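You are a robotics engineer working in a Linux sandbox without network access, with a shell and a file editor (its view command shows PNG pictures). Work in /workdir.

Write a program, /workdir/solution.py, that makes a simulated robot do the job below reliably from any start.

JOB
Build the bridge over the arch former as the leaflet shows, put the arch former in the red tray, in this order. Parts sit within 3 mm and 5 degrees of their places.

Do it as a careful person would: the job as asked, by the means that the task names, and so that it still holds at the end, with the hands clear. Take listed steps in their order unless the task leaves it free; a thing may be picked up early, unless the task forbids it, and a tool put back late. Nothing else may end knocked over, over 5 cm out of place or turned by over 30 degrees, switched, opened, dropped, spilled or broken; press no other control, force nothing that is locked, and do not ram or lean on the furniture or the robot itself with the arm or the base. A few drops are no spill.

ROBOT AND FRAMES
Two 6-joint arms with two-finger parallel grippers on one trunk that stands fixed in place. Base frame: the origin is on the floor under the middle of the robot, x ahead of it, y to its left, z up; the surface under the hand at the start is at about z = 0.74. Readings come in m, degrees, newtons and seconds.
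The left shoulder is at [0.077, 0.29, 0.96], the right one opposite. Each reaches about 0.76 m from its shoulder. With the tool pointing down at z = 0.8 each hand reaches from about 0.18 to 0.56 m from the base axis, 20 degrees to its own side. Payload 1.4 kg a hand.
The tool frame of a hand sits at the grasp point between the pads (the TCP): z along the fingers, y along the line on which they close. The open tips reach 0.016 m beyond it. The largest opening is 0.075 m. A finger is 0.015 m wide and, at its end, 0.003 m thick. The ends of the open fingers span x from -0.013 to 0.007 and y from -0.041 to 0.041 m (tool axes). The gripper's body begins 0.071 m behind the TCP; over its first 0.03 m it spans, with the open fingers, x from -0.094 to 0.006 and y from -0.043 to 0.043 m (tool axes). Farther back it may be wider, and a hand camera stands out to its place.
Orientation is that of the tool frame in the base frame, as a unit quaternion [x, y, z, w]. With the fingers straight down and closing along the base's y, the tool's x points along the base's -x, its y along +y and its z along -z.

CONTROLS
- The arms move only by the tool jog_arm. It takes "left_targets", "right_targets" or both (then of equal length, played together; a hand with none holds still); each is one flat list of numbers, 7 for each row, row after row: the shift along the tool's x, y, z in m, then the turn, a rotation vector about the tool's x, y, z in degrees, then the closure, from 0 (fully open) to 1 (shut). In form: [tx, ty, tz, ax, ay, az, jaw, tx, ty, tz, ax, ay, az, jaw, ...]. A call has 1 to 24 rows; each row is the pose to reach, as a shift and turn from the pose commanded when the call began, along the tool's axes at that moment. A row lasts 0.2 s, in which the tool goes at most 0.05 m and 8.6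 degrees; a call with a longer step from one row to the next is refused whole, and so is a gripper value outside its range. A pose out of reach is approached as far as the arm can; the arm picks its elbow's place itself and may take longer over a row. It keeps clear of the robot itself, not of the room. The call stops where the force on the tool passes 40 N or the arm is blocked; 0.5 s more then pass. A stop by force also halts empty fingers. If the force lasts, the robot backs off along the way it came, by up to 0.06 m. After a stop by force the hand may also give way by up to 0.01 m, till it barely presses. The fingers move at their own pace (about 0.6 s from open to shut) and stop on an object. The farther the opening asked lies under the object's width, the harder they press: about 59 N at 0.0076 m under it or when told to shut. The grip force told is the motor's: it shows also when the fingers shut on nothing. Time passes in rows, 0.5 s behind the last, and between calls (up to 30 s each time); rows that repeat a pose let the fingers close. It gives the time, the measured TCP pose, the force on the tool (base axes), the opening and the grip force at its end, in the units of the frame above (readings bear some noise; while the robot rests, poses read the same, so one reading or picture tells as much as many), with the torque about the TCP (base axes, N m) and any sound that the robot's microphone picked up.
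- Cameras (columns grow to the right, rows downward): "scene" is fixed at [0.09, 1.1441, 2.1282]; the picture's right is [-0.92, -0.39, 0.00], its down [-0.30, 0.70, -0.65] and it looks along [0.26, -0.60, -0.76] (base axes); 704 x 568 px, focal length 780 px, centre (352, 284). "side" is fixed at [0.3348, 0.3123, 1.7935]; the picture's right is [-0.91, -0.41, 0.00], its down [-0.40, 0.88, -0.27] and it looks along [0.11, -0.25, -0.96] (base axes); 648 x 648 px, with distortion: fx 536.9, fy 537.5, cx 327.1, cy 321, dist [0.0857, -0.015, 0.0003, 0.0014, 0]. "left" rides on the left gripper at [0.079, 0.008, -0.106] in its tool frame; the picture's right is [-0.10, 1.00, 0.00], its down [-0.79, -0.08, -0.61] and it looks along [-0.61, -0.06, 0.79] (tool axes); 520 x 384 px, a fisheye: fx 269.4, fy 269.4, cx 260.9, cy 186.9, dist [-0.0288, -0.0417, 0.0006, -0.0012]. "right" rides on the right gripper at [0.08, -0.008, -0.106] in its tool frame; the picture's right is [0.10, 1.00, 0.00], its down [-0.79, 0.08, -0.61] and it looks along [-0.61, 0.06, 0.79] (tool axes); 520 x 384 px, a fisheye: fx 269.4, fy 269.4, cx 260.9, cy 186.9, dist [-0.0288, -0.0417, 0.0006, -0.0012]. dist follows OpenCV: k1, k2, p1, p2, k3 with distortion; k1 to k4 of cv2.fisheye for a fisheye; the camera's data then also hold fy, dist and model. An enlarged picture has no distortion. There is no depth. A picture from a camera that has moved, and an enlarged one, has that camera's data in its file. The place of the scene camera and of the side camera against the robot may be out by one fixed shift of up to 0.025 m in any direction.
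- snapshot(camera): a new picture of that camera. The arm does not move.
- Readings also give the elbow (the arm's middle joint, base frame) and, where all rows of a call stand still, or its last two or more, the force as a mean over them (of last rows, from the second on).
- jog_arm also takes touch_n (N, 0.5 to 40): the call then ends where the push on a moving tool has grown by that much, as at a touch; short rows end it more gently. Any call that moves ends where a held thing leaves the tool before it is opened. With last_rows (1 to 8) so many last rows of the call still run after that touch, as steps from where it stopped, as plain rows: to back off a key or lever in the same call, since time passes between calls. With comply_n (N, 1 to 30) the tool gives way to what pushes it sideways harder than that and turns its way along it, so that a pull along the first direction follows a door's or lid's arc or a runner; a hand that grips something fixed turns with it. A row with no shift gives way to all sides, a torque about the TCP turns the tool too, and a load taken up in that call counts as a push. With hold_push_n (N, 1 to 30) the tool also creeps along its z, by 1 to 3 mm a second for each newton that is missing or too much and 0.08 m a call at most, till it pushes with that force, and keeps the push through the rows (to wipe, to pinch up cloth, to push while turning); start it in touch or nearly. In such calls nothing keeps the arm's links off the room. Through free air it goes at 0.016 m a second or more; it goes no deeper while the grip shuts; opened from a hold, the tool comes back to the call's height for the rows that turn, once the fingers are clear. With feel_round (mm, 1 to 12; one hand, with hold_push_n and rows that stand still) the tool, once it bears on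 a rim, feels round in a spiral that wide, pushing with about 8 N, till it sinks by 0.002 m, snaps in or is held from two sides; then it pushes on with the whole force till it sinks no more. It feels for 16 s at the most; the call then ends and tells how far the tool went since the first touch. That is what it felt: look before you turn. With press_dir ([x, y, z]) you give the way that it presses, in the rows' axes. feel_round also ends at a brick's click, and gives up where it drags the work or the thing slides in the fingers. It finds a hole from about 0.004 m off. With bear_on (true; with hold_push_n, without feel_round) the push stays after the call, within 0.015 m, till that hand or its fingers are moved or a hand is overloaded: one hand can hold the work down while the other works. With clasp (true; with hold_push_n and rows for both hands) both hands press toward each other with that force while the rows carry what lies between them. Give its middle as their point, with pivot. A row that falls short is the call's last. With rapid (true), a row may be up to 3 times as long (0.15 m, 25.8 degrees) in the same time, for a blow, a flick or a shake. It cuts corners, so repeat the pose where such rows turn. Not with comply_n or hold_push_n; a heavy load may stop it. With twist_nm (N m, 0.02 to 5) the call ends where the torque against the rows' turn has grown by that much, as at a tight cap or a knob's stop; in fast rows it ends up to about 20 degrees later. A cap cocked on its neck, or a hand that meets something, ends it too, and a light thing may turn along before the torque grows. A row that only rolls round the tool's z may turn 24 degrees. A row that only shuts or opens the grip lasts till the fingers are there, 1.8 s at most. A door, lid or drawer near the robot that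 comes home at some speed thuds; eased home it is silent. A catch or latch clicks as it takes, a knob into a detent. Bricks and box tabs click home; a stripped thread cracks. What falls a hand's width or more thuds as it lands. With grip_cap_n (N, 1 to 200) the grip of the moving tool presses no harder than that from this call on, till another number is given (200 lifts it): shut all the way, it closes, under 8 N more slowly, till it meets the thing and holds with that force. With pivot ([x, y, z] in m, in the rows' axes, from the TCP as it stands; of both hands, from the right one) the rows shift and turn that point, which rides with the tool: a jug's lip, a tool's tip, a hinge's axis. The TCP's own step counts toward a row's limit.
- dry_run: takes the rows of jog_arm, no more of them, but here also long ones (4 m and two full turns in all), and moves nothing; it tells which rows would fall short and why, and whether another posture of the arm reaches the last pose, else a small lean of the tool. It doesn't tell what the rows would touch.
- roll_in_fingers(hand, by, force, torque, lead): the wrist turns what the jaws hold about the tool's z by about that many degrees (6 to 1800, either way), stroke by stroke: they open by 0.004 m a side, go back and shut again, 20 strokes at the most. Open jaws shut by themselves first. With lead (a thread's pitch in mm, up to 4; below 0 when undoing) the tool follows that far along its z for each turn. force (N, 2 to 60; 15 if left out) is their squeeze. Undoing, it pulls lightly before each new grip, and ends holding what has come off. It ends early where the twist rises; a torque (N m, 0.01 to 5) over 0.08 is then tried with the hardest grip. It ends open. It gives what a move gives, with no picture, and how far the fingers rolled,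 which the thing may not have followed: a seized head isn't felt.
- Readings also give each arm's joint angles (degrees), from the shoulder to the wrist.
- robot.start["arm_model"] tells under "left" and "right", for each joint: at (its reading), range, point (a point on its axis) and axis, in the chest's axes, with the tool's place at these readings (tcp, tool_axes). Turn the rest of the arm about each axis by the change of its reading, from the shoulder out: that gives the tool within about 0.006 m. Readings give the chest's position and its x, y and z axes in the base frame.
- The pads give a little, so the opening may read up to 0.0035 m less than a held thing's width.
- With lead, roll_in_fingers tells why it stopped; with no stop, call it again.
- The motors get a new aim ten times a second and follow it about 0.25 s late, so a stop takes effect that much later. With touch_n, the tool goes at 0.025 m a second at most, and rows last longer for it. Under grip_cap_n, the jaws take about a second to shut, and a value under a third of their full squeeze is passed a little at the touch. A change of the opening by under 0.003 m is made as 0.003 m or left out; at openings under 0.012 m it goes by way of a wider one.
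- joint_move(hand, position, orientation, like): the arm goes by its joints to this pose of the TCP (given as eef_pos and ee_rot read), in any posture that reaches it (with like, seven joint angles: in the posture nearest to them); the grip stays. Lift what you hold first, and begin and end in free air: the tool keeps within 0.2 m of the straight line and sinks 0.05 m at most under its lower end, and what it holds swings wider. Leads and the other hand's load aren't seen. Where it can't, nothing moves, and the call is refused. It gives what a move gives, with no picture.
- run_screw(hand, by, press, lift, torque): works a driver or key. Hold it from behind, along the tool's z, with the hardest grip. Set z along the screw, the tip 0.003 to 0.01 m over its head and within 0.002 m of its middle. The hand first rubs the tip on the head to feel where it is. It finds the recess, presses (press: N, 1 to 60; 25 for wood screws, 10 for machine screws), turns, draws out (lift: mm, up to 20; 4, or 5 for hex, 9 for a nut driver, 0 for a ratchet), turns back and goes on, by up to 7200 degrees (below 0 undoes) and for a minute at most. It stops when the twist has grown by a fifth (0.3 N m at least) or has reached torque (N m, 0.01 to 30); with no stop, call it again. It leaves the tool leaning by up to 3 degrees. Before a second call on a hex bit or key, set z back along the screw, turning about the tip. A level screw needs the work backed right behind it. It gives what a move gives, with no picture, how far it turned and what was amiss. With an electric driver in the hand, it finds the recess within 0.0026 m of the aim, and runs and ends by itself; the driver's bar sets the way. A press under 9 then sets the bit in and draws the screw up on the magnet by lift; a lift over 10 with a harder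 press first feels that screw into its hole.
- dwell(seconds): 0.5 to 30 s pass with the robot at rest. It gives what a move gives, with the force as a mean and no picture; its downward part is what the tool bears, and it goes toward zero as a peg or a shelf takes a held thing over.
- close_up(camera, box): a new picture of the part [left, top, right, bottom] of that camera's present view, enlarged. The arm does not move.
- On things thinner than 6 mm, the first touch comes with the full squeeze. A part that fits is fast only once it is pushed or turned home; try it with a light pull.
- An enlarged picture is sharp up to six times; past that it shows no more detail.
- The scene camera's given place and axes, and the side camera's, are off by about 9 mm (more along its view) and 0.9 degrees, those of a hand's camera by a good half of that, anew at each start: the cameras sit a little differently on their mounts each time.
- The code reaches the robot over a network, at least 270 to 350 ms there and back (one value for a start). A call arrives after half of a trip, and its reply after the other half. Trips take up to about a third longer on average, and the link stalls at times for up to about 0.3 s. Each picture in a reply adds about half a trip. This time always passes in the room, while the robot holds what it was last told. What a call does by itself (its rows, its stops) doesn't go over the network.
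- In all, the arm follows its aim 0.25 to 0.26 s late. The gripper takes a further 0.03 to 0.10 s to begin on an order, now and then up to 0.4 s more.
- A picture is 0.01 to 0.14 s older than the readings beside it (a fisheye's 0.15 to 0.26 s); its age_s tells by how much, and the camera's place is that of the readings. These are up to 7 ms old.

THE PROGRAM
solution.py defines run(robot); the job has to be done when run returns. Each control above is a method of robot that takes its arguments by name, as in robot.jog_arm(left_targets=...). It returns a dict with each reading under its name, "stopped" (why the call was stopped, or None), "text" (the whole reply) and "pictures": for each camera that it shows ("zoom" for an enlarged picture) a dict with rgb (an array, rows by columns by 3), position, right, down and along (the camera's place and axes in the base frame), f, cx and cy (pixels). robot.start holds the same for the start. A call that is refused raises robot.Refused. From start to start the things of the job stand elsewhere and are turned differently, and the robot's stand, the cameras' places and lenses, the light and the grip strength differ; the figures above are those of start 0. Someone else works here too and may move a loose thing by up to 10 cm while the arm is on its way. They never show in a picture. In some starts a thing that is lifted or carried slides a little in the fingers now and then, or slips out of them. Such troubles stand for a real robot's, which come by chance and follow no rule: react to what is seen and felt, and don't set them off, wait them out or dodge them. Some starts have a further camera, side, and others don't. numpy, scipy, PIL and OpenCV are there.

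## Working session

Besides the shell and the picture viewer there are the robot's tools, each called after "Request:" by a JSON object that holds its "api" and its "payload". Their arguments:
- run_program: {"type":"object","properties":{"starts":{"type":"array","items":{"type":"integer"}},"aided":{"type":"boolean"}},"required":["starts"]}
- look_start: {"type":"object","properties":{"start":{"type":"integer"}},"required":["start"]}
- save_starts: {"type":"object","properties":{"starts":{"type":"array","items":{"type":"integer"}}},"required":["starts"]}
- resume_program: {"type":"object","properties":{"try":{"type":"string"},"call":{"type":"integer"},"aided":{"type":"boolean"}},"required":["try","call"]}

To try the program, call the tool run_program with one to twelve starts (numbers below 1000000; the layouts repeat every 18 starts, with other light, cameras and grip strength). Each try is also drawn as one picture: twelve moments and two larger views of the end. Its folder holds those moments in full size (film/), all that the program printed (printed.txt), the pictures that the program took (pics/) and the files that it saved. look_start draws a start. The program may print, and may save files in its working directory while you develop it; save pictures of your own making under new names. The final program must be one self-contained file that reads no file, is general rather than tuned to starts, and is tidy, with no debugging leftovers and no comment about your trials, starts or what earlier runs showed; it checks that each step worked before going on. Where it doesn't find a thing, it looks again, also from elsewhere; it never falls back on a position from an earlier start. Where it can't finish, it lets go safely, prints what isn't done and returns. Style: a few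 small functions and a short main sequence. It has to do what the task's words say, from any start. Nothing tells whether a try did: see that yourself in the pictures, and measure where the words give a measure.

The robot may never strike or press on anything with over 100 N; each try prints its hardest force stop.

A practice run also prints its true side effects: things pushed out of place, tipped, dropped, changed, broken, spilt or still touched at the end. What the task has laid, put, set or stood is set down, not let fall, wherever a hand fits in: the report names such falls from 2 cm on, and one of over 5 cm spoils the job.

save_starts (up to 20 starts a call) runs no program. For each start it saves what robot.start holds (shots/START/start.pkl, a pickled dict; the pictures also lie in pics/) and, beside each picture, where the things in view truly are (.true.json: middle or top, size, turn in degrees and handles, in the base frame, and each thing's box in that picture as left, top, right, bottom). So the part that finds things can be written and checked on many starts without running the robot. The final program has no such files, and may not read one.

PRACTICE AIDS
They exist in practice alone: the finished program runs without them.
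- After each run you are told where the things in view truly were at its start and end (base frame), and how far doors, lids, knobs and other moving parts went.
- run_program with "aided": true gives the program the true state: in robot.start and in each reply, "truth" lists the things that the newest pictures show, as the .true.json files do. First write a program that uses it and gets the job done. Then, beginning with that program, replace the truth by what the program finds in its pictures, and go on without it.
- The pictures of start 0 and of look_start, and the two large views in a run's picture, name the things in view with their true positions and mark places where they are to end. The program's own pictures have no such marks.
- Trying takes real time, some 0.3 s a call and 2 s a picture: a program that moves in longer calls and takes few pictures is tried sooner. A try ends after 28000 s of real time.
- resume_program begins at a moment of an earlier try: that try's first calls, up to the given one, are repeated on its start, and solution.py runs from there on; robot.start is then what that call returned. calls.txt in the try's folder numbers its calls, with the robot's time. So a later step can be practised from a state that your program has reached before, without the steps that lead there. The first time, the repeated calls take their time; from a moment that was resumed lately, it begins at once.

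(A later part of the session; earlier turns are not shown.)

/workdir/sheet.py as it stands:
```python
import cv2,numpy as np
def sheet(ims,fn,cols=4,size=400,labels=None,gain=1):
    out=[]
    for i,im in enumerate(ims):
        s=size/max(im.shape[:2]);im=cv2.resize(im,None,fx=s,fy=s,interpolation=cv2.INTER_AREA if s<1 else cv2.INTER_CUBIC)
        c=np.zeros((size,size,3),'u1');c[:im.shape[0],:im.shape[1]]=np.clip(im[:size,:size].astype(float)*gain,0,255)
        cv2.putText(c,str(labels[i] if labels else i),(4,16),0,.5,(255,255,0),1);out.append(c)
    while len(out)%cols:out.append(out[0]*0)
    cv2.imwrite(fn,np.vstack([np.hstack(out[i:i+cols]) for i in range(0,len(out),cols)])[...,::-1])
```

```bash
cd /workdir; cat src/f_plan.py src/g_cell.py src/h_hands.py
```

```text
# ---------------------------------------------------------------- ways to hold, lay down and fit the parts

class Part:
    def __init__(self, kind, T):
        self.kind, self.shape, self.T, self.site = kind, SHAPES[kind], T, None

    @property
    def body(self):
        return self.shape.body.at(self.T)

    @property
    def middle(self):
        return apply(self.T, self.shape.middle)


# Pairs of faces to grip: the closing axis, the width, the points for the fingertips, and a cost.
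GRIPS = {
    "former": [(Y, 22, [(-42, 0, 11), (-60, 0, 11), (-72, 0, 11)], 1), (X, 40, [(0, 0, 40), (0, 28, 30), (0, -28, 30)], 0)],
    "abutment": [(X, 44, [(0, 3, 19), (0, 12, 24)], 0), (Y, 65.4, [(0, 0, 15)], 5), (Z, 39.2, [(0, 0, 19.6)], 3)],
    "stone": [(X, 44, [(0, 0, 11), (0, 0, 15)], 0), (Z, 26.4, [(0, 0, 13.2), (8, 0, 13.2)], 2), (Y, 31, [(0, 0, 18), (0, 0, 22.5)], 4)],
    "pier": [(X, 44, [(0, 0, 32), (0, 0, 42)], 0.5), (Y, 25.8, [(0, 0, 30), (0, 0, 42)], 0)],
    "deck": [(X, 50, [(0, y, z) for y in (-90, -60, -30, 30, 60, 90) for z in (4, 7)], 0)],
    "lamp": [(X, 13.6, [(0, 0, 45)], 0), (X, 17.4, [(0, 0, 5)], 3)],
}
# The ways a part can lie, as the direction in its own frame that points down.
RESTS = {
    "former": [-Z, X],
    "abutment": [-Z, X, -X, Y, -Y, (0, -0.45, 0.89), (0, -0.29, 0.96)],
    "stone": [-Z, Z, (0, 0.987, -0.161), X],
    "pier": [-Z, X, Y],
    "deck": [-Z],
    "lamp": [-Z, (1, 0, 0.035)],
    "tray": [-Z],
    "plate": [-Z],
}
GRIPS["keystone"], RESTS["keystone"] = GRIPS["stone"], RESTS["stone"]
SPARE = 16.0                     # how much wider than a part the fingers open round it


def symmetries(kind):
    return turn(Z, np.arange(0, 360, {"former": 360, "abutment": 360, "lamp": 22.5}.get(kind, 180)))


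def resting(kind, down):
    """The pose of a part that lies with this direction down, its middle over the origin."""
    T = pose(rotation=Rotation.align_vectors([-Z], [down])[0].as_matrix())
    x, y, _ = apply(T, SHAPES[kind].middle)
    return pose((-x, -y, -apply(T, SHAPES[kind].body.corners)[:, 2].min())) @ T


@functools.cache
def grasps(kind):
    """Tool poses in a part's frame, with their widths and costs."""
    found = []
    for axis, width, points, cost in GRIPS[kind]:
        onto = turn(Z, 90) if axis is X else turn(X, 90) if axis is Z else np.eye(4)
        for (rank, point), lean, flip in itertools.product(enumerate(points), range(0, 360, 6), (0, 180)):
            G = shift(*point) @ onto @ turn(Y, lean) @ turn(Z, flip) @ DOWN @ shift(2, 0, -16)
            hand = Body.joined(fingers(width + 6) + [PALM, CAMERA]).at(G)
            if hand.gap(SHAPES[kind].body) > 0.9:
                off_middle = np.linalg.norm(np.cross(axis, shift(*point)[:3, 3] - SHAPES[kind].middle)) / MM
                found.append((G, width, cost + off_middle / 30))
    return tuple(map(np.array, zip(*found)))


def upward(T):
    """The direction in which the open fingers of a hand at T slide off a part."""
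    return unit(Z - T[2, 1] * T[:3, 1])


def twisted(part, degrees):
    """The pose that the part takes when fingers that close askew by this much square it up."""
    middle = pose(part.middle)
    return middle @ turn(Z, degrees) @ inv(middle) @ part.T


class Move:
    """A part taken up with one grasp (its index among `grasps`) and put down at `goal`."""

    def __init__(self, arm, part, twist, symmetry, index):
        self.arm, self.part, self.twist, self.symmetry = arm, part, twist, symmetry
        self.grasp, self.width = grasps(part.kind)[0][index], grasps(part.kind)[1][index]
        self.opening = OPEN if twist else min(OPEN, self.width + SPARE)
        self.goal, self.last, self.in_the_way, self.hands = None, False, [], []

    @property
    def tool(self):
        return twisted(self.part, self.twist) @ self.symmetry @ self.grasp


class Planner:
    """Finds the cheapest way from some parts to some goals, over regrasps on the table where no single grasp does it."""

    HAND_CORNERS = np.vstack([b.corners for b in fingers(50) + [PALM, CAMERA]])
    REGRASP, CLEARING = 10.0, 25.0

    def __init__(self, arms, fixed, loose):
        self.arms, self.loose = arms, loose
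        bodies = [fixed] + [part.body for part in loose]
        self.obstacles = Body.joined(bodies)
        self.first_solid = np.cumsum([0] + [len(b.corner_counts) for b in bodies[:-1]])

    def reach_costs(self, kind, poses):
        """For each pose of the part, the cost of each arm's grasps as far as reach and the table's top decide it."""
        G, _, base = grasps(kind)
        up = np.einsum("ni,gij->ngj", poses[:, 2], G)
        lowest = functools.reduce(np.minimum, (up[..., :3] @ corner for corner in self.HAND_CORNERS)) + up[..., 3]
        n, g = np.nonzero((lowest > TABLE_Z + MM) & (up[..., 2] < 0.1) & (abs(up[..., 1]) < 0.4))
        T = poses[n] @ G[g]
        costs = np.full((len(poses), len(self.arms), len(G)), np.inf)
        for a, arm in enumerate(self.arms):
            room = np.minimum(arm.room(T), arm.room(shift(z=20) @ T) + 1)
            awkward = 0.3 * np.clip(9 - room, 0, None) + 2 * (1 + T[:, 2, 2]) + 3 * np.clip(-T[:, 2, 0], 0, None) ** 2
            awkward += 0.5 * np.clip(5 - arm.trunk_room(T), 0, None)
            costs[n, a, g] = np.where(room > 2, base[g] + awkward, np.inf)
        return costs.reshape(len(poses), -1)

    def crowding(self, hand, part):
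        """The cost of the hand being where it is, and the loose parts that would have to go first."""
        gaps = np.minimum.reduceat(hand.gaps(self.obstacles), self.first_solid)
        others = [(gap, other) for gap, other in zip(gaps[1:], self.loose) if other is not part]
        in_the_way = [other for gap, other in others if gap < 3]
        tightest = min([gaps[0] + 3] + [gap for gap, _ in others if gap >= 3])
        return np.inf if gaps[0] < 1 else 0.6 * max(0, 9 - tightest) + self.CLEARING * len(in_the_way), in_the_way

    def first_move(self, parts, goals, goal_costs, stages, twists=(0,)):
        kind = parts[0].kind
        G, widths, _ = grasps(kind)
        starts = list(itertools.product(parts, twists, symmetries(kind)))
        poses = np.concatenate([[twisted(part, twist) @ S for part, twist, S in starts], goals, stages])
        costs = self.reach_costs(kind, poses)
        at_start, at_goal, at_stage = np.split(costs, np.cumsum([len(starts), len(goals)]))
        at_start += np.array([[abs(twist)] for _, twist, _ in starts])
        at_goal += goal_costs[:, None]
        checked = {}
        while way := self.cheapest(at_start, at_goal, at_stage):
            (start, k), (goal, _) = way[:2]
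            move = Move(self.arms[k // len(G)], *starts[start], k % len(G))
            if all(key in checked for key in way):
                move.goal, move.last = poses[goal], len(way) == 2
                move.hands = [checked[key][0] for key in way]
                move.in_the_way = [other for key in way for other in checked[key][1]]
                return move
            for node, k in set(way) - set(checked):
                arm, g = self.arms[k // len(G)], k % len(G)
                opening = move.opening if node == start else min(OPEN, widths[g] + SPARE)
                hand = arm.body(poses[node] @ G[g], [widths[g], opening])
                extra, in_the_way = self.crowding(hand, move.part)
                if node == start and move.twist and arm.body(move.tool, OPEN).gap(move.part.body) < 2:
                    extra = np.inf
                costs[node, k] += extra
                checked[node, k] = hand, in_the_way

    def cheapest(self, at_start, at_goal, at_stage):
        """The (pose, grasp) pairs at which the part is taken up and put down on the cheapest way."""
        holding, lying = [at_goal.min(0)], []
        for _ in range(3 if len(at_stage) else 0):
            if (at_start + holding[-1]).min() < self.REGRASP * len(holding):
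                break
            lying.append(self.REGRASP + (at_stage + holding[-1]).min(1))
            holding.append((at_stage + lying[-1][:, None]).min(0))
        totals = np.array([at_start + h for h in holding])
        if not np.isfinite(totals.min()):
            return None
        regrasps, start, k = np.unravel_index(totals.argmin(), totals.shape)
        way = [(start, k)]
        for level in reversed(range(regrasps)):
            stage = (at_stage[:, k] + lying[level]).argmin()
            node = len(at_start) + len(at_goal) + stage
            way.append((node, k))
            k = (at_stage[stage] + holding[level]).argmin()
            way.append((node, k))
        return way + [(len(at_start) + at_goal[:, k].argmin(), k)]


# ---------------------------------------------------------------- the table and what is known to stand on it

CELL = 4.0                       # mm, the grain of maps of the table


def footprint(body, origin, size):
    """A map, with rows along y, of where the body's lower solids stand."""
    cells = np.zeros(size, np.uint8)
    for solid in body.solids():
        if solid[:, 2].min() < TABLE_Z + 70 * MM:
            cv2.fillConvexPoly(cells, cv2.convexHull(((solid[:, :2] / MM - origin) / CELL).round().astype(np.int32)), 1)
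    return cells


class Cell:
    def __init__(self, robot):
        self.arms = [Arm(robot, name) for name in ("left", "right")]
        self.plate, self.parts = None, []

    def of_kind(self, kind):
        return [part for part in self.parts if part.kind == kind]

    def loose(self):
        return [part for part in self.parts if part.site is None and part.kind != "tray"]

    def fixed(self):
        """The table, the leaflet behind the plate, the tray and the bridge as far as it stands."""
        bodies = [TABLE]
        if self.plate:
            bodies += [self.plate.body, LEAFLET.at(self.plate.T)]
        return Body.joined(bodies + [part.body for part in self.parts if part not in self.loose()])

    def bodies(self, without=None):
        return [part.body for part in [self.plate] + self.parts if part and part is not without]

    def bridge(self):
        """The plate with all that is built on it, as one shape."""
        built = [part for part in self.parts if part.site is not None]
        solids = [(colour, apply(inv(self.plate.T) @ part.T, corners) / MM)
                  for part in [self.plate] + built for colour, corners in part.shape.solids]
        return Shape(solids, self.plate.shape.lines)

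    def stages(self, part, avoid=(), rests=1, count=10):
        """Roomy poses for laying the part down on the table: some well-spread ones for each way that it may lie."""
        x0, y0, _ = self.plate.T[:3, 3] / MM
        x, y = np.meshgrid(np.arange(max(x0 - 285, 220), 620, CELL), np.arange(y0 - 460, y0 + 460, CELL))
        taken = footprint(Body.joined(self.bodies(without=part) + list(avoid)), (x[0, 0], y[0, 0]), x.shape)
        room = cv2.distanceTransform(1 - taken, cv2.DIST_L2, 3) * CELL
        stages = []
        for down, yaw in itertools.product(RESTS[part.kind][:rests], range(0, 360, 15)):
            T = turn(Z, yaw) @ resting(part.kind, down)
            least = cv2.erode(room, footprint(part.shape.body.at(T), (-38 * CELL, -38 * CELL), (77, 77)), borderValue=0)
            merit = np.where(least > 14, np.minimum(least, 50) - abs(y - y0) / 25 - abs(x - 400) / 25, -np.inf)
            for _ in range(count):
                if np.isfinite(merit.max()):
                    best = np.unravel_index(merit.argmax(), merit.shape)
                    stages.append(shift(x[best], y[best], TABLE_Z / MM) @ T)
                    merit[np.hypot(x - x[best], y - y[best]) < 70] = -np.inf
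        return np.reshape(stages, (-1, 4, 4))


# ---------------------------------------------------------------- going about, taking up and letting go

HEADROOM = Body.of(box((100, 1300), (-1000, 1000), (640, TABLE_Z / MM + 60)))
RAISE = np.array([0, -1, 0, 1, 0, 0])
LYING = (5, 5, 1.5, 0.7, 0.7, 5)                  # how far a part on the table may be from where it was last seen


def travel(cell, arm, T):
    """Takes the hand to T by the joints, as high as it needs to keep clear of all things."""
    for other in cell.arms:
        if other is not arm:
            park(cell, other)
    go(cell, arm, T)


def go(cell, arm, T):
    obstacles = Body.joined([HEADROOM, LEAFLET.at(cell.plate.T), *cell.bodies(without=arm.part)] if cell.plate else [HEADROOM])
    load = [arm.part.shape.body.at(arm.held)] if arm.part else []
    start, end = joint_angles(arm.side, arm.aim)[0], arm.joints(T)

    @functools.cache
    def leg(a, b):
        far = apart(*frames(arm.side, np.array([a, b]))[-1])
        length = far[0] + 2 * far[1]
        q = np.linspace(a, b, int(length / 25) + 3)
        gaps = [arm.body(tool, arm.width, load).gap(obstacles) for tool in arm.true_pose(frames(arm.side, q)[-1], arm.errors)]
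        cramped = np.clip(-arm.trunk_room(frames(arm.side, q)[-1]), 0, None)
        return length * (1 + np.mean(np.clip(25 - np.array(gaps), 0, None) ** 2 + cramped ** 2) / 10)

    def raised(q, degrees):
        return tuple(np.clip(q + RAISE * degrees, *LIMITS.T))

    ways = [[tuple(start), raised(start, a), raised(end, b), tuple(end)] for a, b in itertools.product((0, 6, 13, 24), repeat=2)]
    if stopped := arm.follow(min(ways, key=lambda way: sum(map(leg, way, way[1:])))[1:]):
        raise Trouble(f"the {arm.name} arm was stopped on its way: {stopped}")


def parking(arm):
    return shift(290, 500 * arm.side, 1000) @ turn(Z, 40 * arm.side) @ DOWN


def park(cell, arm):
    if apart(arm.tool, parking(arm))[0] > 60:
        go(cell, arm, parking(arm))


def backed(T, distance):
    return pose(upward(T) * distance * MM) @ T


def find_again(cell, arm, part, spread=LYING):
    """Updates a lying part's pose from a close look; tells whether it was there."""
    fit = Fit(part.shape, part.T, arm.look(part.body.corners, 25), spread, arm.blockers() + cell.bodies(without=part))
    note("lying", part, fit)
    if fit.score > 0.45:
        part.T = fit.T
    return fit.score > 0.45


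def check_hold(cell, arm, width, points=()):
    """Measures how the held part sits in the fingers; gives the picture, which shows the points too."""
    part = arm.part
    view = arm.look(np.vstack([part.shape.body.at(arm.tool @ arm.held).corners, *points]), 20)
    if abs(arm.width - width) > 4:
        raise Trouble(f"the {part.kind} is not in the fingers: they are {arm.width:.0f} mm apart")
    for spread in ((1.5, 1.5), (5, 8)):
        fit = Fit(part.shape, arm.tool @ arm.held, view, spread, arm.blockers() + cell.bodies(without=part))
        note("held", part, fit)
        if fit.score > 0.55:
            break
    if fit.score < 0.4:
        raise Trouble(f"the {part.kind} does not show in the fingers")
    part.T, arm.held = fit.T, inv(arm.tool) @ fit.T
    return view


def close_on(cell, move):
    """Brings the fingers round the part and shuts them. Gives False where the part turns out to lie otherwise than planned."""
    arm, part, planned = move.arm, move.part, move.tool
    travel(cell, arm, backed(move.tool, 50))
    arm.grip(move.opening)
    for distance in (16, 0):
        if not find_again(cell, arm, part):
            raise Trouble(f"the {part.kind} is not where it was seen")
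        if (np.array(apart(planned, move.tool)) > 6).any():
            return False
        if arm.move(backed(move.tool, distance), pace=8 if distance else 4) or apart(arm.tool, backed(move.tool, distance))[0] > 4:
            raise Trouble(f"the fingers met something on their way to the {part.kind}")
    arm.grip(0, touching=True)
    arm.part, arm.held = part, inv(arm.tool) @ move.tool @ inv(move.grasp)
    return True


def let_go(arm, opening):
    """Opens the fingers and lifts them clear."""
    arm.grip(opening, rows=4, touching=True)
    arm.part = None
    arm.move(backed(arm.tool, 45), pace=6)


def lay_down(cell, move):
    """Lays the held part on the table or in the tray."""
    arm = move.arm
    travel(cell, arm, shift(z=40) @ move.goal @ inv(arm.held))
    check_hold(cell, arm, move.width)
    arm.move(shift(z=8) @ move.goal @ inv(arm.held), pace=8)
    arm.move(shift(z=-0.5) @ move.goal @ inv(arm.held), pace=3, touching=True)
    move.part.T = move.goal
    let_go(arm, move.opening)
```

```bash
cd /workdir; cat src/i_find.py src/j_job.py
```

```text
# ---------------------------------------------------------------- finding things

KIT = {"tray": 1, "deck": 1, "former": 1, "abutment": 2, "pier": 2, "keystone": 1, "stone": 6, "lamp": 1}     # large things first
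TRUST = 0.42


def colour_maps(view):
    """Where each of the kit's colours shows, judged against the grey of the table."""
    image = np.log(cv2.GaussianBlur(view.image, (0, 0), 1) + 2)
    pale = image[(np.ptp(image, axis=2) < 0.25) & (image[..., 1] >= np.percentile(image[..., 1], 60))]
    red, green, blue = np.moveaxis(image - (np.median(pale, 0) if len(pale) else 0), -1, 0)
    warm, cool = red - green, blue - green
    return {"tan": (warm - cool > 0.09) & (warm > -0.02) & (warm < 0.22), "orange": (warm > 0.2) & (cool < -0.4),
            "red": (warm > 0.45) & (cool > -0.4), "grey": (abs(warm) < 0.07) & (abs(cool) < 0.09) & (green < -0.1),
            "bottle": (warm < -0.05) & (green < -0.35), "green": warm < -0.08}


class Search:
    """The search for one kind of thing in a wide picture, among the known bodies."""

    UNSEEN = 0.3                 # what a point counts that is covered or outside the picture

    def __init__(self, view, kind, known):
        self.view, self.kind, self.shape, self.known = view, kind, SHAPES[kind], known
        colour = self.shape.solids[0][0]
        self.inside = np.vstack([corners.mean(0) + share * (corners[::len(corners) // 8] - corners.mean(0))
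                                 for own, corners in self.shape.solids[:2] if own == colour for share in (0.8, 0.45)])
        covered = np.zeros(view.image.shape[:2], np.uint8)
        for solid in (solid for body in known for solid in body.solids()):
            pixels, depth = view.project(solid)
            if depth.min() > 0.01 and (solid[:, 2].max() > PLATE_Z + 2 * MM or kind == "lamp"):
                cv2.fillConvexPoly(covered, cv2.convexHull(pixels.round().astype(np.int32)), 1)
        self.coloured = np.where(cv2.dilate(covered, np.ones((7, 7))), self.UNSEEN, colour_maps(view)[colour])
        edges = cv2.Canny(cv2.GaussianBlur(view.image, (0, 0), 1.2).astype(np.uint8), 12, 30)
        self.to_edge = cv2.distanceTransform(255 - edges, cv2.DIST_L2, 3)

    def sample(self, picture, points, beyond):
        u, v = np.moveaxis(self.view.project(points)[0].round().astype(int), -1, 0)
        within = (u >= 0) & (v >= 0) & (u < self.view.size[0]) & (v < self.view.size[1])
        return np.where(within, picture[v * within, u * within], beyond)

    def rim(self, rest):
        """Points along the edges that show from above."""
        shape = self.shape
        upper = (np.maximum(shape.left @ rest[2, :3], shape.right @ rest[2, :3]) > 0.7) & ~shape.smooth
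        marks = np.r_[0, np.cumsum(np.linalg.norm(shape.end - shape.start, axis=1)[upper])]
        ends = np.stack([shape.start[upper], shape.end[upper]], 1).reshape(-1, 3)
        return np.column_stack([np.interp(np.linspace(0, marks[-1], 32), np.repeat(marks, 2)[1:-1], end) for end in ends.T])

    def guesses(self, rest, area, yaws):
        """Poses of the thing, lying as `rest` somewhere in the area (mm), that suit the colours and edges, with their merits."""
        radius = np.ptp(self.shape.body.corners, axis=0).max() / 2 / MM
        step = np.clip(radius / 9, 3, 10)
        places = shift(*np.meshgrid(np.arange(*area[0], step), np.arange(*area[1], step)))[..., :3, 3].reshape(-1, 3)
        middles = places + apply(rest, self.shape.middle)
        scale = MM * self.view.f / self.view.project(middles)[1]
        likely = (self.sample(self.coloured, middles, 0) == 1) & (self.sample(self.to_edge, middles, 0) < radius * scale)
        places, blur, rim = places[likely, None], step * scale[likely, None], self.rim(rest)
        for T in turn(Z, np.arange(*yaws, step / radius / DEG)) @ rest:
            colour = self.sample(self.coloured, places + apply(T, self.inside), self.UNSEEN).mean(1)
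            good = colour > 0.55
            merits = colour[good] + np.exp(-(self.sample(self.to_edge, places[good] + apply(T, rim), 99) / blur[good]) ** 2).mean(1)
            yield pose(places[good, 0][merits > 1.1]) @ T, merits[merits > 1.1]

    def finds(self, ways, spread, count):
        """Fits of the best guesses that differ from each other, each with a measure of trust."""
        poses, merits = map(np.concatenate, zip(*(guess for way in ways for guess in self.guesses(*way))))
        for _ in range(count):
            if len(poses):
                T = poses[merits.argmax()]
                differ = np.linalg.norm(apply(poses, self.inside[:8]) - apply(T, self.inside[:8]), axis=2).max(1) > 14 * MM
                poses, merits, fit = poses[differ], merits[differ], Fit(self.shape, T, self.view, spread, self.known)
                colour = self.sample(self.coloured, apply(fit.T, self.inside), self.UNSEEN).mean()
                steepness = unit(self.view.T[:3, 3] - fit.T[:3, 3])[2]
                yield fit.score * colour * steepness ** 0.5, fit


def look_over(cell, arm, target, lean=0, yaw=0, roll=0, distance=330):
    """Takes the hand camera to where it sees the target (mm) ahead of the fingers."""
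    leans, backs = np.meshgrid(lean + np.arange(-15, 41, 5), np.arange(0, 200, 20))
    R = turn(X, -arm.side * roll) @ turn(Y, -leans.ravel()) @ turn(Z, -arm.side * yaw) @ DOWN
    sight = R[:, :3, :3] @ [-np.sin(18 * DEG), 0, np.cos(18 * DEG)]
    T = shift(-backs.ravel()) @ pose((target - sight * distance) * MM) @ R @ pose(-arm.mount[:3, 3])
    lack = np.maximum.reduce([15 - arm.room(T), 10 - arm.trunk_room(T), 880 - T[:, 2, 3] / MM]).clip(0)
    travel(cell, arm, T[np.argmin(10 * lack + abs(leans.ravel() - lean) + backs.ravel() / 2)])


def wide_view(arm):
    return arm.look(apply(arm.tool @ arm.mount, box((-1, 1), (-1, 1), [1])))


def find_plate(cell, arm):
    for x, y, yaw in ((530, -40, 10), (530, 200, 0), (530, -280, 0), (400, 0, 30), (650, 0, 30)):
        look_over(cell, arm, (x, y, TABLE_Z / MM), 15, yaw, distance=420)
        way = shift(z=PLATE_Z / MM), ((300, 800), (-500, 500)), (-20, 20)
        finds = list(Search(wide_view(arm), "plate", arm.blockers()).finds([way], (15, 3), 6))
        trust, fit = max(finds, key=lambda find: find[0], default=(0, None))
        if trust > 0.3:
            note("found", Part("plate", fit.T), fit)
            return fit
    raise Trouble("the plate does not show")


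def calibrate(cell, arm):
    """Learns the camera's place on the hand from the fingers, and the arm's errors from the plate."""
    for opening in (45, OPEN):
        arm.grip(opening)
        view = arm.look(apply(arm.tool, box((-40, 6), (-45, 45), (-25, 16)) * MM))
        view.T = arm.mount
        fit = Fit(finger_outline(arm.width), np.eye(4), view, (np.sqrt(arm.covariance[15, 15]) + 0.3, 0.5))
        trace("finger", round(fit.score, 2))
        if fit.score > 0.5:
            arm.learn_mount(fit)
    fit = find_plate(cell, arm)
    cell.plate = cell.plate or Part("plate", pose([*fit.T[:2, 3], PLATE_Z]))
    arm.learn_landmark(cell.plate.T, fit)
    target, sightings = cell.plate.middle / MM, 0
    for lean, yaw, roll in ((15, 0, 0), (25, 45, 0), (20, 65, 30), (45, 20, -15), (20, -70, 10), (10, -30, -15)):
        look_over(cell, arm, target, lean, yaw, roll, distance=270)
        fit = best_fit(cell.plate.shape, cell.plate.T, arm.look(cell.plate.body.corners), (4, 1), arm.blockers())
        note("plate", cell.plate, fit)
        if fit.score > 0.5:
            arm.learn_landmark(cell.plate.T, fit)
            sightings += 1
    if sightings < 4:
        raise Trouble(f"the {arm.name} hand's camera does not see the plate well")
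    trace("errors", arm.errors, arm.trim(arm.errors))


def ways_to_lie(kind, plate, thorough):
    """Where and how to search for a kind of part: on the table or on the plate; the former also half on both."""
    x, y, _ = plate[:3, 3] / MM
    table, top = ((x - 320, x + 170), (y - 620, y + 620)), ((x - 95, x + 45), (y - 150, y + 150))
    downs = RESTS[kind][:None if thorough else 1]
    tilted = [(0.23 * np.cos(a), 0.23 * np.sin(a), -1) for a in np.arange(0, 360, 45) * DEG] if kind == "former" else []
    return [(shift(z=z / MM) @ resting(kind, down), area, (0, 360 / len(symmetries(kind)) if down is downs[0] else 360))
            for z, area, options in ((TABLE_Z, table, downs + tilted), (PLATE_Z, top, downs)) for down in options]


def identify(cell, views, thorough):
    """Fills the cell's list of parts from wide pictures; gives the kinds of which some are missing."""
    cell.parts = [part for part in cell.parts if part.site is not None]
    for kind, count in KIT.items():
        ways, spread = ways_to_lie(kind, cell.plate.T, thorough), (5, 5) if kind == "former" or thorough else LYING
        wanted = count - len(cell.of_kind(kind))
        finds = [find for view, hand in views if wanted
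                 for find in Search(view, kind, hand + cell.bodies()).finds(ways, spread, 3 * wanted + 3)]
        for trust, fit in sorted(finds, key=lambda find: -find[0]):
            part, eye = Part(kind, fit.T), fit.view.T[:3, 3]
            seen_already = any(other.body.hides((2 * part.middle - eye)[None], eye)[0] for other in cell.of_kind(kind))
            overlaps = any(part.body.gap(other.body) < -5 for other in cell.parts)
            if trust > TRUST and len(cell.of_kind(kind)) < count and not seen_already and not overlaps:
                note(f"found {trust:.2f}", part, fit)
                cell.parts.append(part)
    return [kind for kind, count in KIT.items() if len(cell.of_kind(kind)) < count]


def survey(cell):
    """Finds the tray and all parts that are not built in; looks again from elsewhere while some are missing."""
    views = []
    for stations in ([(-200, 130, 0, 0), (-20, 130, 15, 0), (-20, 390, 15, 0), (-200, 390, 0, 0)],
                     [(-170, 20, 0, -40), (60, 60, 30, 30), (60, 300, 20, -30), (-60, 520, 5, 30), (-200, 500, 0, -50), (-170, 260, 0, 50)]):
        for arm in cell.arms:
            for x, y, lean, yaw in stations:
                look_over(cell, arm, cell.plate.T[:3, 3] / MM + [x, y * arm.side, -16], lean, yaw)
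                views.append((wide_view(arm), arm.blockers()))
            park(cell, arm)
        missing = identify(cell, views, thorough=False) and identify(cell, views, thorough=True)
        if not missing:
            return
        trace("MISSING", missing)
    raise Trouble(f"not found: {', '.join(missing)}")


# ---------------------------------------------------------------- the bridge, in the leaflet's order

SITES = [("former", np.eye(4)),
         *(("abutment", shift(0, 99.3 * s, -6) @ turn(Z, 90 - 90 * s)) for s in (1, -1)),
         *(("stone", shift(z=-12.6) @ turn(X, angle * s) @ shift(z=73.1)) for angle in (54, 36, 18) for s in (1, -1)),
         ("keystone", shift(z=60.5)),
         *(("pier", shift(0, 117 * s, 33.2)) for s in (1, -1)),
         ("deck", shift(z=88.8)),
         ("lamp", shift(z=96.8))]
TILTS = {"abutment": range(3, 18, 2), "stone": range(0, 23, 2), "keystone": range(0, 23, 2), "deck": range(0, 23, 2)}


def goals_for(kind, T):
    """Poses for letting go of a part whose place is T, and their costs.

    Far from the robot the hand cannot close along x, so a part goes in near edge first; a stone at the crown can also be
    held by its upper edges and slide the last few mm.
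    """
    tilts = np.array(TILTS.get(kind, [0]))
    edge = pose(T[:3, 3] - 22 * MM * X)
    goals, costs = edge @ turn(Y, -tilts) @ inv(edge) @ T, tilts * (tilts / 6 if kind == "abutment" else 1.0)
    if "stone" in kind and T[2, 2] > 0.9:
        drops = np.arange(8, 15, 2)
        goals, costs = np.concatenate([goals, T @ shift(z=drops)]), np.r_[costs, drops]
    return (goals[:, None] @ symmetries(kind)).reshape(-1, 4, 4), np.repeat(costs, len(symmetries(kind)))


def plan(cell, parts, goals, costs, patience=2):
    """The next move on the way to the goals; it takes another part aside where that one is in the way."""
    planner = Planner(cell.arms, cell.fixed(), cell.loose())
    for rests, twists in ((1, [0]), (1, range(-30, 31, 6)), (4, range(-42, 43, 6))):
        move = planner.first_move(parts, goals, costs, cell.stages(parts[0], rests=rests), twists)
        if move:
            break
    else:
        raise Trouble(f"no grasp takes the {parts[0].kind} there")
    if not move.in_the_way:
        return move
    if not patience:
        raise Trouble(f"the {move.in_the_way[0].kind} is in the way")
    return plan_aside(cell, move.in_the_way[0], move.hands + [move.part.shape.body.at(move.goal)], patience - 1)


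def plan_aside(cell, part, avoid=(), patience=2):
    stages = cell.stages(part, [*avoid, part.body])
    if not len(stages):
        raise Trouble(f"there is no room to lay the {part.kind} aside")
    move = plan(cell, [part], stages, apart(stages, part.T)[0] / 100, patience)
    move.last = False
    return move


def walled_in(cell, part):
    """Whether the bridge will bar the way to the part by the time that it is needed."""
    needed = max(i for i, (kind, _) in enumerate(SITES) if kind == part.kind)
    bridge = [SHAPES[kind].body.at(cell.plate.T @ site) for kind, site in SITES[:needed]]
    stages = cell.stages(part)
    return not Planner(cell.arms, Body.joined([cell.fixed()] + bridge), []).first_move([part], stages, np.zeros(len(stages)), stages[:0])


def sight_bridge(cell, arm, view):
    """Where the plate is, as this arm sees it from here."""
    loose = [part.body for part in cell.parts if part.site is None]
    fit = best_fit(cell.bridge(), cell.plate.T, view, (2, 0.5), arm.blockers() + loose)
    note("bridge", Part("plate", cell.plate.T), fit)
    if fit.score < 0.4:
        raise Trouble("the bridge does not show where it stood")
    arm.learn_landmark(cell.plate.T, fit)
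    trace("errors", arm.errors)
    before, view.T = view.T, arm.tool @ arm.mount
    return view.T @ inv(before) @ fit.T


def choose_goal(cell, move, plate, site):
    """The best pose for letting go, now that the part's seat in the fingers is known."""
    arm, (goals, costs) = move.arm, goals_for(move.part.kind, plate @ site)
    tools = goals @ inv(arm.held)
    costs = np.where((apart(goals, move.goal)[1] < 30) & (arm.room(tools) > 0.5), costs, np.inf)
    fixed = cell.fixed().at(plate @ inv(cell.plate.T))
    for best in np.argsort(costs)[:np.isfinite(costs).sum()]:
        if arm.body(tools[best], [move.width, move.opening]).gap(fixed) > 0.2:
            return goals[best]
    raise Trouble(f"the {move.part.kind} sits too far askew in the fingers")


def way_in(kind, goal, site):
    """The poses by which a part goes the last bit: the first is just clear of what it meets, the last is where it is let go."""
    outward = np.sign(site[1, 3])
    if kind == "abutment":       # the near inner corner dips into the pocket, and then slides up against its walls
        corner = pose(apply(goal, [0, -32.7 * MM, 0]))
        dipped = corner @ turn(X, 2 * outward) @ inv(corner) @ goal
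        return [shift(x, y * outward, z) @ dipped for x, y, z in ((1.3, 1.3, 11), (1.3, 1.3, 2), (-1, -1, 2), (-0.3, -0.3, 0))] + [shift(z=-0.5) @ goal]
    if kind == "stone":          # it leans on the steeper of the two faces that bear it
        bias = outward * (36 - np.degrees(np.arccos(site[2, 2]))) / 36
        return [shift(z=6) @ goal, shift(0, 1.2 * bias, 1.2) @ goal]
    return [shift(z={"former": 8, "keystone": 8}.get(kind, 13)) @ goal, shift(z=-1) @ goal]


def build_in(cell, move, site):
    """Sets the held part in its place on the bridge and looks whether it sits there."""
    arm, part = move.arm, move.part
    around = [apply(cell.plate.T @ site, box((-45, 45), (-55, 55), (-20, 10)) * MM)]

    def way():
        plate = sight_bridge(cell, arm, check_hold(cell, arm, move.width, around))
        return way_in(part.kind, choose_goal(cell, move, plate, site), site)

    travel(cell, arm, shift(z=35) @ move.goal @ inv(arm.held))
    poses = way()
    for _ in range(4):
        arm.move(poses[0] @ inv(arm.held), pace=6)
        poses = way()
        trace("hover miss", between(poses[0], part.T))
        for T in poses[1:]:
            arm.move(T @ inv(arm.held), pace=2.5, touching=True)
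            trace("  lag", between(arm.aim, arm.read), arm.force)
        poses = way()
        trace("end miss", between(poses[-1], part.T))
        if between(poses[-1], part.T)[2] < 3:
            break
    let_go(arm, move.opening)
    part.T = cell.plate.T @ site
    view = arm.look(np.vstack([part.body.corners, *around]), 20)
    plate = sight_bridge(cell, arm, view)
    fit = Fit(part.shape, plate @ site, view, (2, 2), arm.blockers() + [body.at(plate @ inv(cell.plate.T)) for body in cell.bodies(without=part)])
    note("built", part, fit)
    part.T = cell.plate.T @ inv(plate) @ fit.T
    trace("SITS", part.kind, between(cell.plate.T @ site, part.T), round(fit.score, 2))
    part.site = site


def carry_out(cell, move, site=None):
    trace("MOVE", describe(move))
    if not close_on(cell, move):
        return
    move.arm.move(shift(z=30) @ move.arm.tool, pace=6)
    check_hold(cell, move.arm, move.width)
    if move.last and site is not None:
        build_in(cell, move, site)
    else:
        lay_down(cell, move)


def draw_former(cell):
    former, tray = cell.of_kind("former")[0], cell.of_kind("tray")[0]
    former.site = None
    goals = tray.T @ shift(z=4) @ turn(Z, np.arange(0, 360, 15)) @ shift(13)
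    move = plan(cell, [former], goals, np.zeros(len(goals)))
    trace("MOVE", describe(move))
    close_on(cell, move)
    arm = move.arm
    T = arm.tool
    for x in (0, 10, 25, 45, 65):
        arm.move(shift(-x, 0, -0.7) @ T, pace=3, touching=True)
        trace("  lag", between(arm.aim, arm.read), arm.force)
    arm.move(shift(-10, 0, 30) @ arm.tool, pace=6)
    check_hold(cell, arm, move.width)
    lay_down(cell, move)


def build(cell):
    for part in cell.loose():
        for _ in range(4):
            if part.kind != "former" and walled_in(cell, part):
                carry_out(cell, plan_aside(cell, part))
            else:
                break
    for kind, site in SITES:
        for _ in range(8):
            if not any(part.site is site for part in cell.parts):
                carry_out(cell, plan(cell, [part for part in cell.loose() if part.kind == kind], *goals_for(kind, cell.plate.T @ site)), site)
    draw_former(cell)
    for arm in cell.arms:
        park(cell, arm)
```

```bash
cd /workdir; cat lib.py exp.py v0.py solution.py seeded_run.py lg.sh fits.py
```

```text
# dev: loads the src modules into this namespace
import glob as _g
for _f in sorted(_g.glob('/workdir/src/[a-z]_*.py')): exec(compile(open(_f).read(),_f,'exec'))
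import pickle,time,json,os,sys
from sheet import sheet
np.set_printoptions(precision=2,suppress=True,linewidth=200)
def draw(v,items,blockers=(),gain=1.3):
    im=np.clip(v.image*gain,0,255).astype('u1')
    for sh,T in items:
        for p in edge_points(sh,T,v,list(blockers),6)[0]:cv2.circle(im,(int(round(p[0]*8)),int(round(p[1]*8))),7,(0,255,255),-1,cv2.LINE_AA,3)
    return im
KIND={'abutment block':'abutment','arch stone':'stone','keystone':'keystone','bridge pier':'pier','road deck':'deck','model lamp post':'lamp','arch former':'former','red tray':'tray'}
def true_T(t):
    k=KIND[t['name']];c=np.array(t['centre'])
    if k=='former': return pose([c[0],c[1],c[2]-.0305])@turn(Z,t['yaw']+90)@shift(32)
    return pose([c[0],c[1],t['foot_top_z'][0]])@turn(Z,t['yaw']-(0 if k=='tray' else 90))
def layout(s):
    T={}
    for f in _g.glob(f'/workdir/shots/{s%18}/pics/*.true.json'):
        for t in json.load(open(f))['things']:
            if 'centre' in t: T[(t['name'],tuple(t['centre']))]=t
    return [(KIND[k[0]],true_T(T[k]),T[k]) for k in sorted(T)]
import glob as _g
for _f in sorted(_g.glob('/workdir/src/[a-z]_*.py')): exec(compile(open(_f).read(),_f,'exec'))
import pickle,time,json,os,sys,builtins,traceback
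from sheet import sheet
from lib import layout,draw
np.set_printoptions(precision=2,suppress=True,linewidth=200)
PL={0:(585,50),1:(535,50),2:(535,-200),3:(535,50),4:(535,50),5:(635,0),6:(635,50),7:(635,0),8:(585,-50),9:(485,0),10:(535,0),11:(585,-50),12:(535,-50),13:(585,-50),14:(585,-50),15:(585,50),16:(535,100),17:(535,0)}
START=int(os.getcwd().split('start')[-1].split('_')[0]) if 'start' in os.getcwd() else 0
_log=open('log.txt','w') if 'runs' in os.getcwd() else sys.stdout
class Done(BaseException):pass
def records(d):
    f=open(d+'/rec.pkl','rb')
    while True:
        try:yield pickle.load(f)
        except EOFError:return
class Replay:
    class Refused(Exception):pass
    def __init__(s,run,upto=10**9):
        global START
        s.d=_g.glob(f'/workdir/runs/{run}*')[0];s.it=records(s.d);s.start=next(s.it)[2];s.z=iter(sorted(_g.glob(s.d+'/pics/*zoom.png'),key=lambda f:int(os.path.basename(f).split('_')[0])));s.left=upto
        START=int(s.d.split('start')[-1])
    def __getattr__(s,n):
        def f(**k):
            s.left-=1;m,k0,r=next(s.it,(None,)*3);s.asked=(n,k)
            if m!=n or s.left<0:raise Done(f'{n} asked, {m} recorded')
            if 'zoom' in r['pictures']:r['pictures']['zoom']['rgb']=cv2.imread(next(s.z))[...,::-1]
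            return r
        return f
class Spy:
    def __init__(s,robot):s.r=robot;s.start=robot.start;s.last=None;s.Refused=robot.Refused;s.n=0;s.t=0;s.rec=None if isinstance(robot,Replay) else open('rec.pkl','wb');s.keep('start',{},robot.start)
    def keep(s,n,k,r):
        if s.rec:pickle.dump((n,k,{**r,'pictures':{c:{a:b for a,b in p.items() if a!='rgb'} for c,p in r.get('pictures',{}).items()}}),s.rec);s.rec.flush()
    def __getattr__(s,n):
        def f(**k):
            s.last=getattr(s.r,n)(**k);s.n+=1;s.keep(n,k,s.last);s.t=s.last.get('time_s',s.t)
            if s.last['stopped'] or 'out of reach' in s.last['text']:trace('STOP',[l for l in s.last['text'].split('\n') if not l.startswith(('left_','right_','chest'))])
            return s.last
        return f
spy=None;N=[0];LAST={};FITS='fits' if 'runs' in os.getcwd() else '/workdir/runs/replay/fits'
def trace(*a): builtins.print(f'[{spy.n if spy else 0}]',*a,file=_log,flush=True)
def note(tag,part,fit):
    os.makedirs(FITS,exist_ok=True);N[0]+=1;LAST[N[0]]=fit;LAST.pop(N[0]-12,0)
    im=draw(fit.view,[(fit.shape,fit.T)],fit.blockers);cv2.putText(im,f'{N[0]} {tag} {part.kind} {fit.score:.2f}',(5,im.shape[0]-8),0,.7,(255,255,0),2)
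    cv2.imwrite(f'{FITS}/{N[0]:03d}.jpg',im[...,::-1])
    trace(f'   #{N[0]}',tag,part.kind,f'{fit.score:.2f}',fit.count,between(fit.guess,fit.T))
def describe(m):
    T=m.goal@m.grasp
    return f"{m.arm.name} {m.part.kind} w{m.width:.0f} twist {m.twist} from {m.part.T[:2,3]*1000} to {m.goal[:3,3]*1000} last={m.last} tilt {np.degrees(np.arcsin(abs(m.goal[2,0]))):.0f} lean {'u' if T[2,0]>0 else 'd'}{np.degrees(np.arccos(-T[2,2])):.0f}"
def seeded(robot):
    global spy
    spy=Spy(robot);cell=Cell(spy)
    P=shift(*PL[START%18],756)@shift(-5)
    for a in cell.arms:park(cell,a)
    for a in cell.arms:
        for w in(75,45):
            a.grip(w);sh=finger_outline(a.width)
            v=a.look(apply(a.tool,box((-40,6),(-45,45),(-25,16))*MM));v.T=a.mount
            f=Fit(sh,np.eye(4),v,(np.sqrt(a.covariance[15,15])+.3,.5));a.learn_mount(f);trace('finger',round(f.score,2),a.errors[15:])
        a.grip(75)
        for i,(dx,dy,z,lean,yaw,roll) in enumerate([(-130,0,180,15,0,0),(-110,30,160,25,-40,0),(-70,-20,150,20,-60,30),(-110,0,150,40,-20,-15),(-80,60,160,20,70,10)]):
            for back in range(0,200,10):
                T=P@shift(dx-back,dy*a.side,z)@turn(X,-a.side*roll)@turn(Y,-lean)@turn(Z,-a.side*yaw)@DOWN
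                if a.room(T)>8:break
            a.follow([a.joints(T)])
            v=a.look(apply(P,box((-95,45),(-150,150),[0])*MM))
            f=Fit(SHAPES['plate'],P,v,(20,4) if i==0 else (6,1.5),a.blockers());trace('plate',round(f.score,2),f.count,between(P,f.T))
            if f.score>.5:a.learn_landmark(P,f)
        trace(a.errors);park(cell,a)
    cell.plate=Part('plate',P);cell.parts=[Part(k,T) for k,T,_ in layout(START)]
    return cell
def started(robot):
    global spy
    spy=Spy(robot);cell=Cell(spy)
    for a in cell.arms:calibrate(cell,a)
    survey(cell)
    b=np.mean([a.errors[:3] for a in cell.arms],0);b[2]=0;L=layout(START);o=[]
    for p in cell.parts:
        d,g=min((apart(T@S,moved(p.T,-b)) for k,T,_ in L if k==p.kind for S in symmetries(k)),key=lambda e:e[0]+e[1]);o.append(f'{p.kind[:4]} {d:.0f}/{g:.0f}')
    trace('SURVEY plate',(cell.plate.T[:2,3]/MM-b[:2]).round(),'trim',*[a.trim(a.errors).round() for a in cell.arms],*o)
    if spy.rec:pickle.dump(([a.errors for a in cell.arms],cell.plate.T,[(p.kind,p.T) for p in cell.parts]),open('cell.pkl','wb'))
    return cell
from lib import *
class VArm(Arm):
    def __init__(s,name):
        s.name=name;s.side=1 if name=='left' else -1;s.errors=np.zeros(21)
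PL={0:(585,50),1:(535,50),2:(535,-200),3:(535,50),4:(535,50),5:(635,0),6:(635,50),7:(635,0),8:(585,-50),9:(485,0),10:(535,0),11:(585,-50),12:(535,-50),13:(585,-50),14:(585,-50),15:(585,50),16:(535,100),17:(535,0)}
def vcell(s):
    c=Cell.__new__(Cell);c.arms=[VArm('left'),VArm('right')];c.plate=Part('plate',shift(*PL[s],756));c.parts=[Part(k,T) for k,T,_ in layout(s)]
    return c
def desc(m):
    pass
    return f"{m.arm.name[0].upper()}{m.part.kind[:4]}w{m.width:.0f}"+(f'~{m.twist}' if m.twist else '')+('' if m.last else f"->({m.goal[0,3]*1000:.0f},{m.goal[1,3]*1000:.0f})")
if __name__=='__main__':
  for s in map(int,sys.argv[1:]):
    c=vcell(s);out=[];t0=time.time();n=0
    for p in c.loose():
        for it in range(4):
            if p.kind=='former' or not walled_in(c,p):break
            try:m=plan_aside(c,p)
            except Trouble as e:out.append(f'!!{e}');break
            m.part.T=m.goal;out.append('W'+desc(m));n+=1
    for kind,site in SITES:
        for it in range(8):
            goals,costs=goals_for(kind,c.plate.T@site)
            try:m=plan(c,[p for p in c.loose() if p.kind==kind],goals,costs)
            except Trouble as e:
                out.append(f'!!{kind}:{e}');p=[p for p in c.loose() if p.kind==kind][0];p.T=c.plate.T@site;p.site=site;break
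            n+=1;m.part.T=m.goal;d=desc(m)
            if m.last:
                tilt=np.degrees(np.arcsin(abs(m.goal[2,0]))) if kind!='lamp' else 0
                T=m.goal@m.grasp
                out.append(d+(f't{tilt:.0f}' if tilt>.5 else '')+(f'^{apart(m.goal,c.plate.T@site)[0]:.0f}' if tilt<.5 and apart(m.goal,c.plate.T@site)[0]>1 else '')+('u' if T[2,0]>0 else 'd')+f'{np.degrees(np.arccos(-T[2,2])):.0f}');m.part.T=c.plate.T@site;m.part.site=site;break
            out.append(d)
        else: out.append('LOOP')
    print(s,PL[s],n,f'{time.time()-t0:.0f}s',' '.join(out),flush=True)
import sys;sys.path.insert(0,'/workdir')
from exp import *
def run(robot):
    try: started(robot)
    except Exception: trace(traceback.format_exc())
import sys;sys.path.insert(0,'/workdir')
from exp import *
def run(robot):
    try: build(seeded(robot))
    except Exception: trace(traceback.format_exc())
#!/bin/bash
# lg.sh RUN [pattern]: log without chatter
awk '/MOVE/{p=1} p' /workdir/runs/$1*/log.txt | grep -v -e restless -e '\^\^' -e '~~' | grep -E "${2:-.}" | sed -E 's/ +/ /g'
import sys,glob,cv2,numpy as np
from sheet import sheet
d=glob.glob(f'/workdir/runs/{sys.argv[1]}*')[0];ns=[]
for a in sys.argv[2:]:
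    ns+=list(range(int(a.split('-')[0]),int(a.split('-')[1])+1)) if '-' in a else [int(a)]
ims=[cv2.imread(f'{d}/fits/{n:03d}.jpg') for n in ns];ims=[i[...,::-1] for i in ims if i is not None]
sheet(ims,'/tmp/s.png',min(len(ims),4 if len(ims)>6 else 3),400 if len(ims)>6 else 520)
```

View /workdir/start0/pics/000_scene.png

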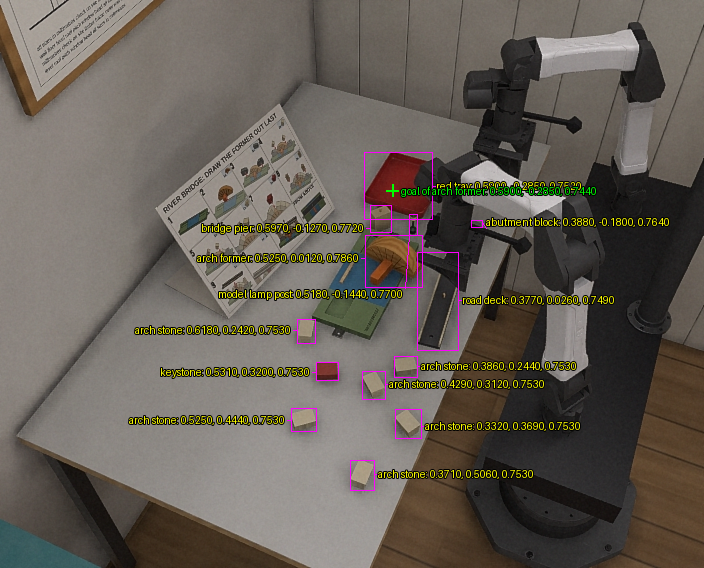

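```bash
cd /workdir; grep -v restless runs/019_start2/log.txt | sed -E 's/ +/ /g' | cut -c1-220 | tail -45; python3 fits.py 019_start2 23-28
```

```text
[6] finger 0.76
[8] finger 0.74
[12] #1 found plate 0.76 233 [ 21.33 -0.65 -26.6 4.53 3.13 2.87]
[14] #2 plate plate 0.55 384 [-0.51 -5.35 1.96 -0.02 -0.19 0.05]
[17] #3 plate plate 0.51 441 [-0.73 0.1 1.32 -0.33 -0.43 -0.38]
[19] #4 plate plate 0.73 574 [-1.65 0.74 -3.29 -0.07 0.78 0.22]
[22] #5 plate plate 0.46 552 [-3.03 -0.97 0.6 0.08 0.22 -0.02]
[26] #6 plate plate 0.75 554 [ 0.38 2.51 -0.76 0.14 -0.1 0.3 ]
[29] #7 plate plate 0.44 432 [ 1.13 -1.17 -0.59 0.21 -0.25 0.11]
[29] errors [-9.23 32.45 0.74 -0. 1.24 0. -4.6 0.21 1.61 0. -0.01 -0.04 0.31 0.51 0.01 6.49 -1.69 -4.19 0.12 -0.25 -0.57] [-18.37 0.61 8.77]
[32] finger 0.76
[35] finger 0.77
[36] LAG [-0.21 1.03 -2.77 0.3 -0.11 0.28] 20 [-34. 16. 82. 85. 90. 4.]
[39] #8 found plate 0.75 225 [-12.47 10.66 10.19 -1.68 -1.56 -0.8 ]
[41] #9 plate plate 0.73 389 [-3.06 -1.86 -3.37 -0.39 0.25 0.05]
[44] #10 plate plate 0.74 449 [-0.77 1.25 -0.51 0.03 0.23 0.19]
[47] #11 plate plate 0.75 451 [-1.44 -0.11 -2.45 -0.41 0.58 0.17]
[50] #12 plate plate 0.69 446 [ 0.74 0.55 1.32 0.38 -0. 0.1 ]
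[53] #13 plate plate 0.77 550 [-1.41 -1.22 -3.08 -0.15 0.46 -0.13]
[56] #14 plate plate 0.74 425 [-0.3 0.54 1.69 0.13 -0.16 0.24]
[56] errors [-8.86 29.45 1.39 -0.49 -0.07 -0.2 1.19 -2.45 2.13 0. -0. 0.01 0.58 -0.02 0. 6.88 0.6 -3.69 0.26 -0.39 0.65] [ 3.65 -5.88 -1.96]
[64] LAG [ 0.5 1.33 -2.17 0.34 -0.03 0.42] 10 [17. 28. 80. 61. 94. 15.]
[67] LAG [ 1.19 0.82 1.52 -0.16 -0.23 -0.69] 7 [21. 14. 98. 72. 90. 19.]
[74] LAG [-0.62 -2.02 1.21 -0.06 -0.17 0.15] 7 [-2. 20. 91. 53. 92. -5.]
[78] LAG [-0.19 1.2 -2.09 0.42 0.22 -0.14] 8 [-46. 24. 84. 68. 89. -49.]
[81] #15 found 0.51 tray 0.57 289 [-8.83 0.16 -2.07 -0.34 0.72 5.74]
[81] #16 found 0.48 deck 0.71 395 [-4.23 -6.59 0.81 0.28 0.46 6.21]
[81] #17 found 0.70 former 0.84 90 [-6.99 1.45 -0.18 -4.44 11.54 5.4 ]
[81] #18 found 0.62 abutment 0.72 129 [-1.14 -5.17 -0.41 -0.07 0.06 -7.86]
[81] #19 found 0.58 abutment 0.65 145 [-0.39 -0.06 0. 0.04 -0.15 2.83]
[81] #20 found 0.66 pier 0.67 97 [ 0.16 1.66 0.05 -0.19 -0.1 -2.58]
[81] #21 found 0.62 pier 0.67 85 [ 1.34 -0.11 -0.23 -0.17 0.01 3. ]
[81] #22 found 0.78 keystone 0.86 38 [ 0.51 0.26 -0.66 0.03 -0.05 0.3 ]
[81] #23 found 0.85 stone 0.87 29 [ 0.46 0.3 -0.12 -0.01 0.07 -2.1 ]
[81] #24 found 0.76 stone 0.86 33 [-0.53 0.75 0.16 -0.04 0.16 0.75]
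[81] #25 found 0.75 stone 0.86 39 [-0.96 1.23 -0.1 -0.09 0.06 -1.63]
[81] #26 found 0.68 stone 0.73 35 [-1.21 1.25 -0.08 0.06 0.09 0.27]
[81] #27 found 0.67 stone 0.91 26 [ 0.18 -0.66 -0.01 -0.02 0.04 -1.82]
[81] #28 found 0.67 stone 0.69 32 [ 0.34 0.02 -0.12 -0.19 -0.03 -0.21]
[81] #29 found 0.48 lamp 0.64 88 [ 4.03 -3.82 0.27 -0.43 0.59 -0.06]
[81] SURVEY plate [ 530. -202.] trim [-18. 1. 9.] [ 4. -6. -2.] tray 7/1 deck 1/1 form 3/1 abut 2/0 abut 3/0 pier 6/0 pier 4/0 keys 2/0 ston 1/0 ston 2/1 ston 1/0 ston 2/0 ston 3/0 ston 128/18 lamp 9/10
```

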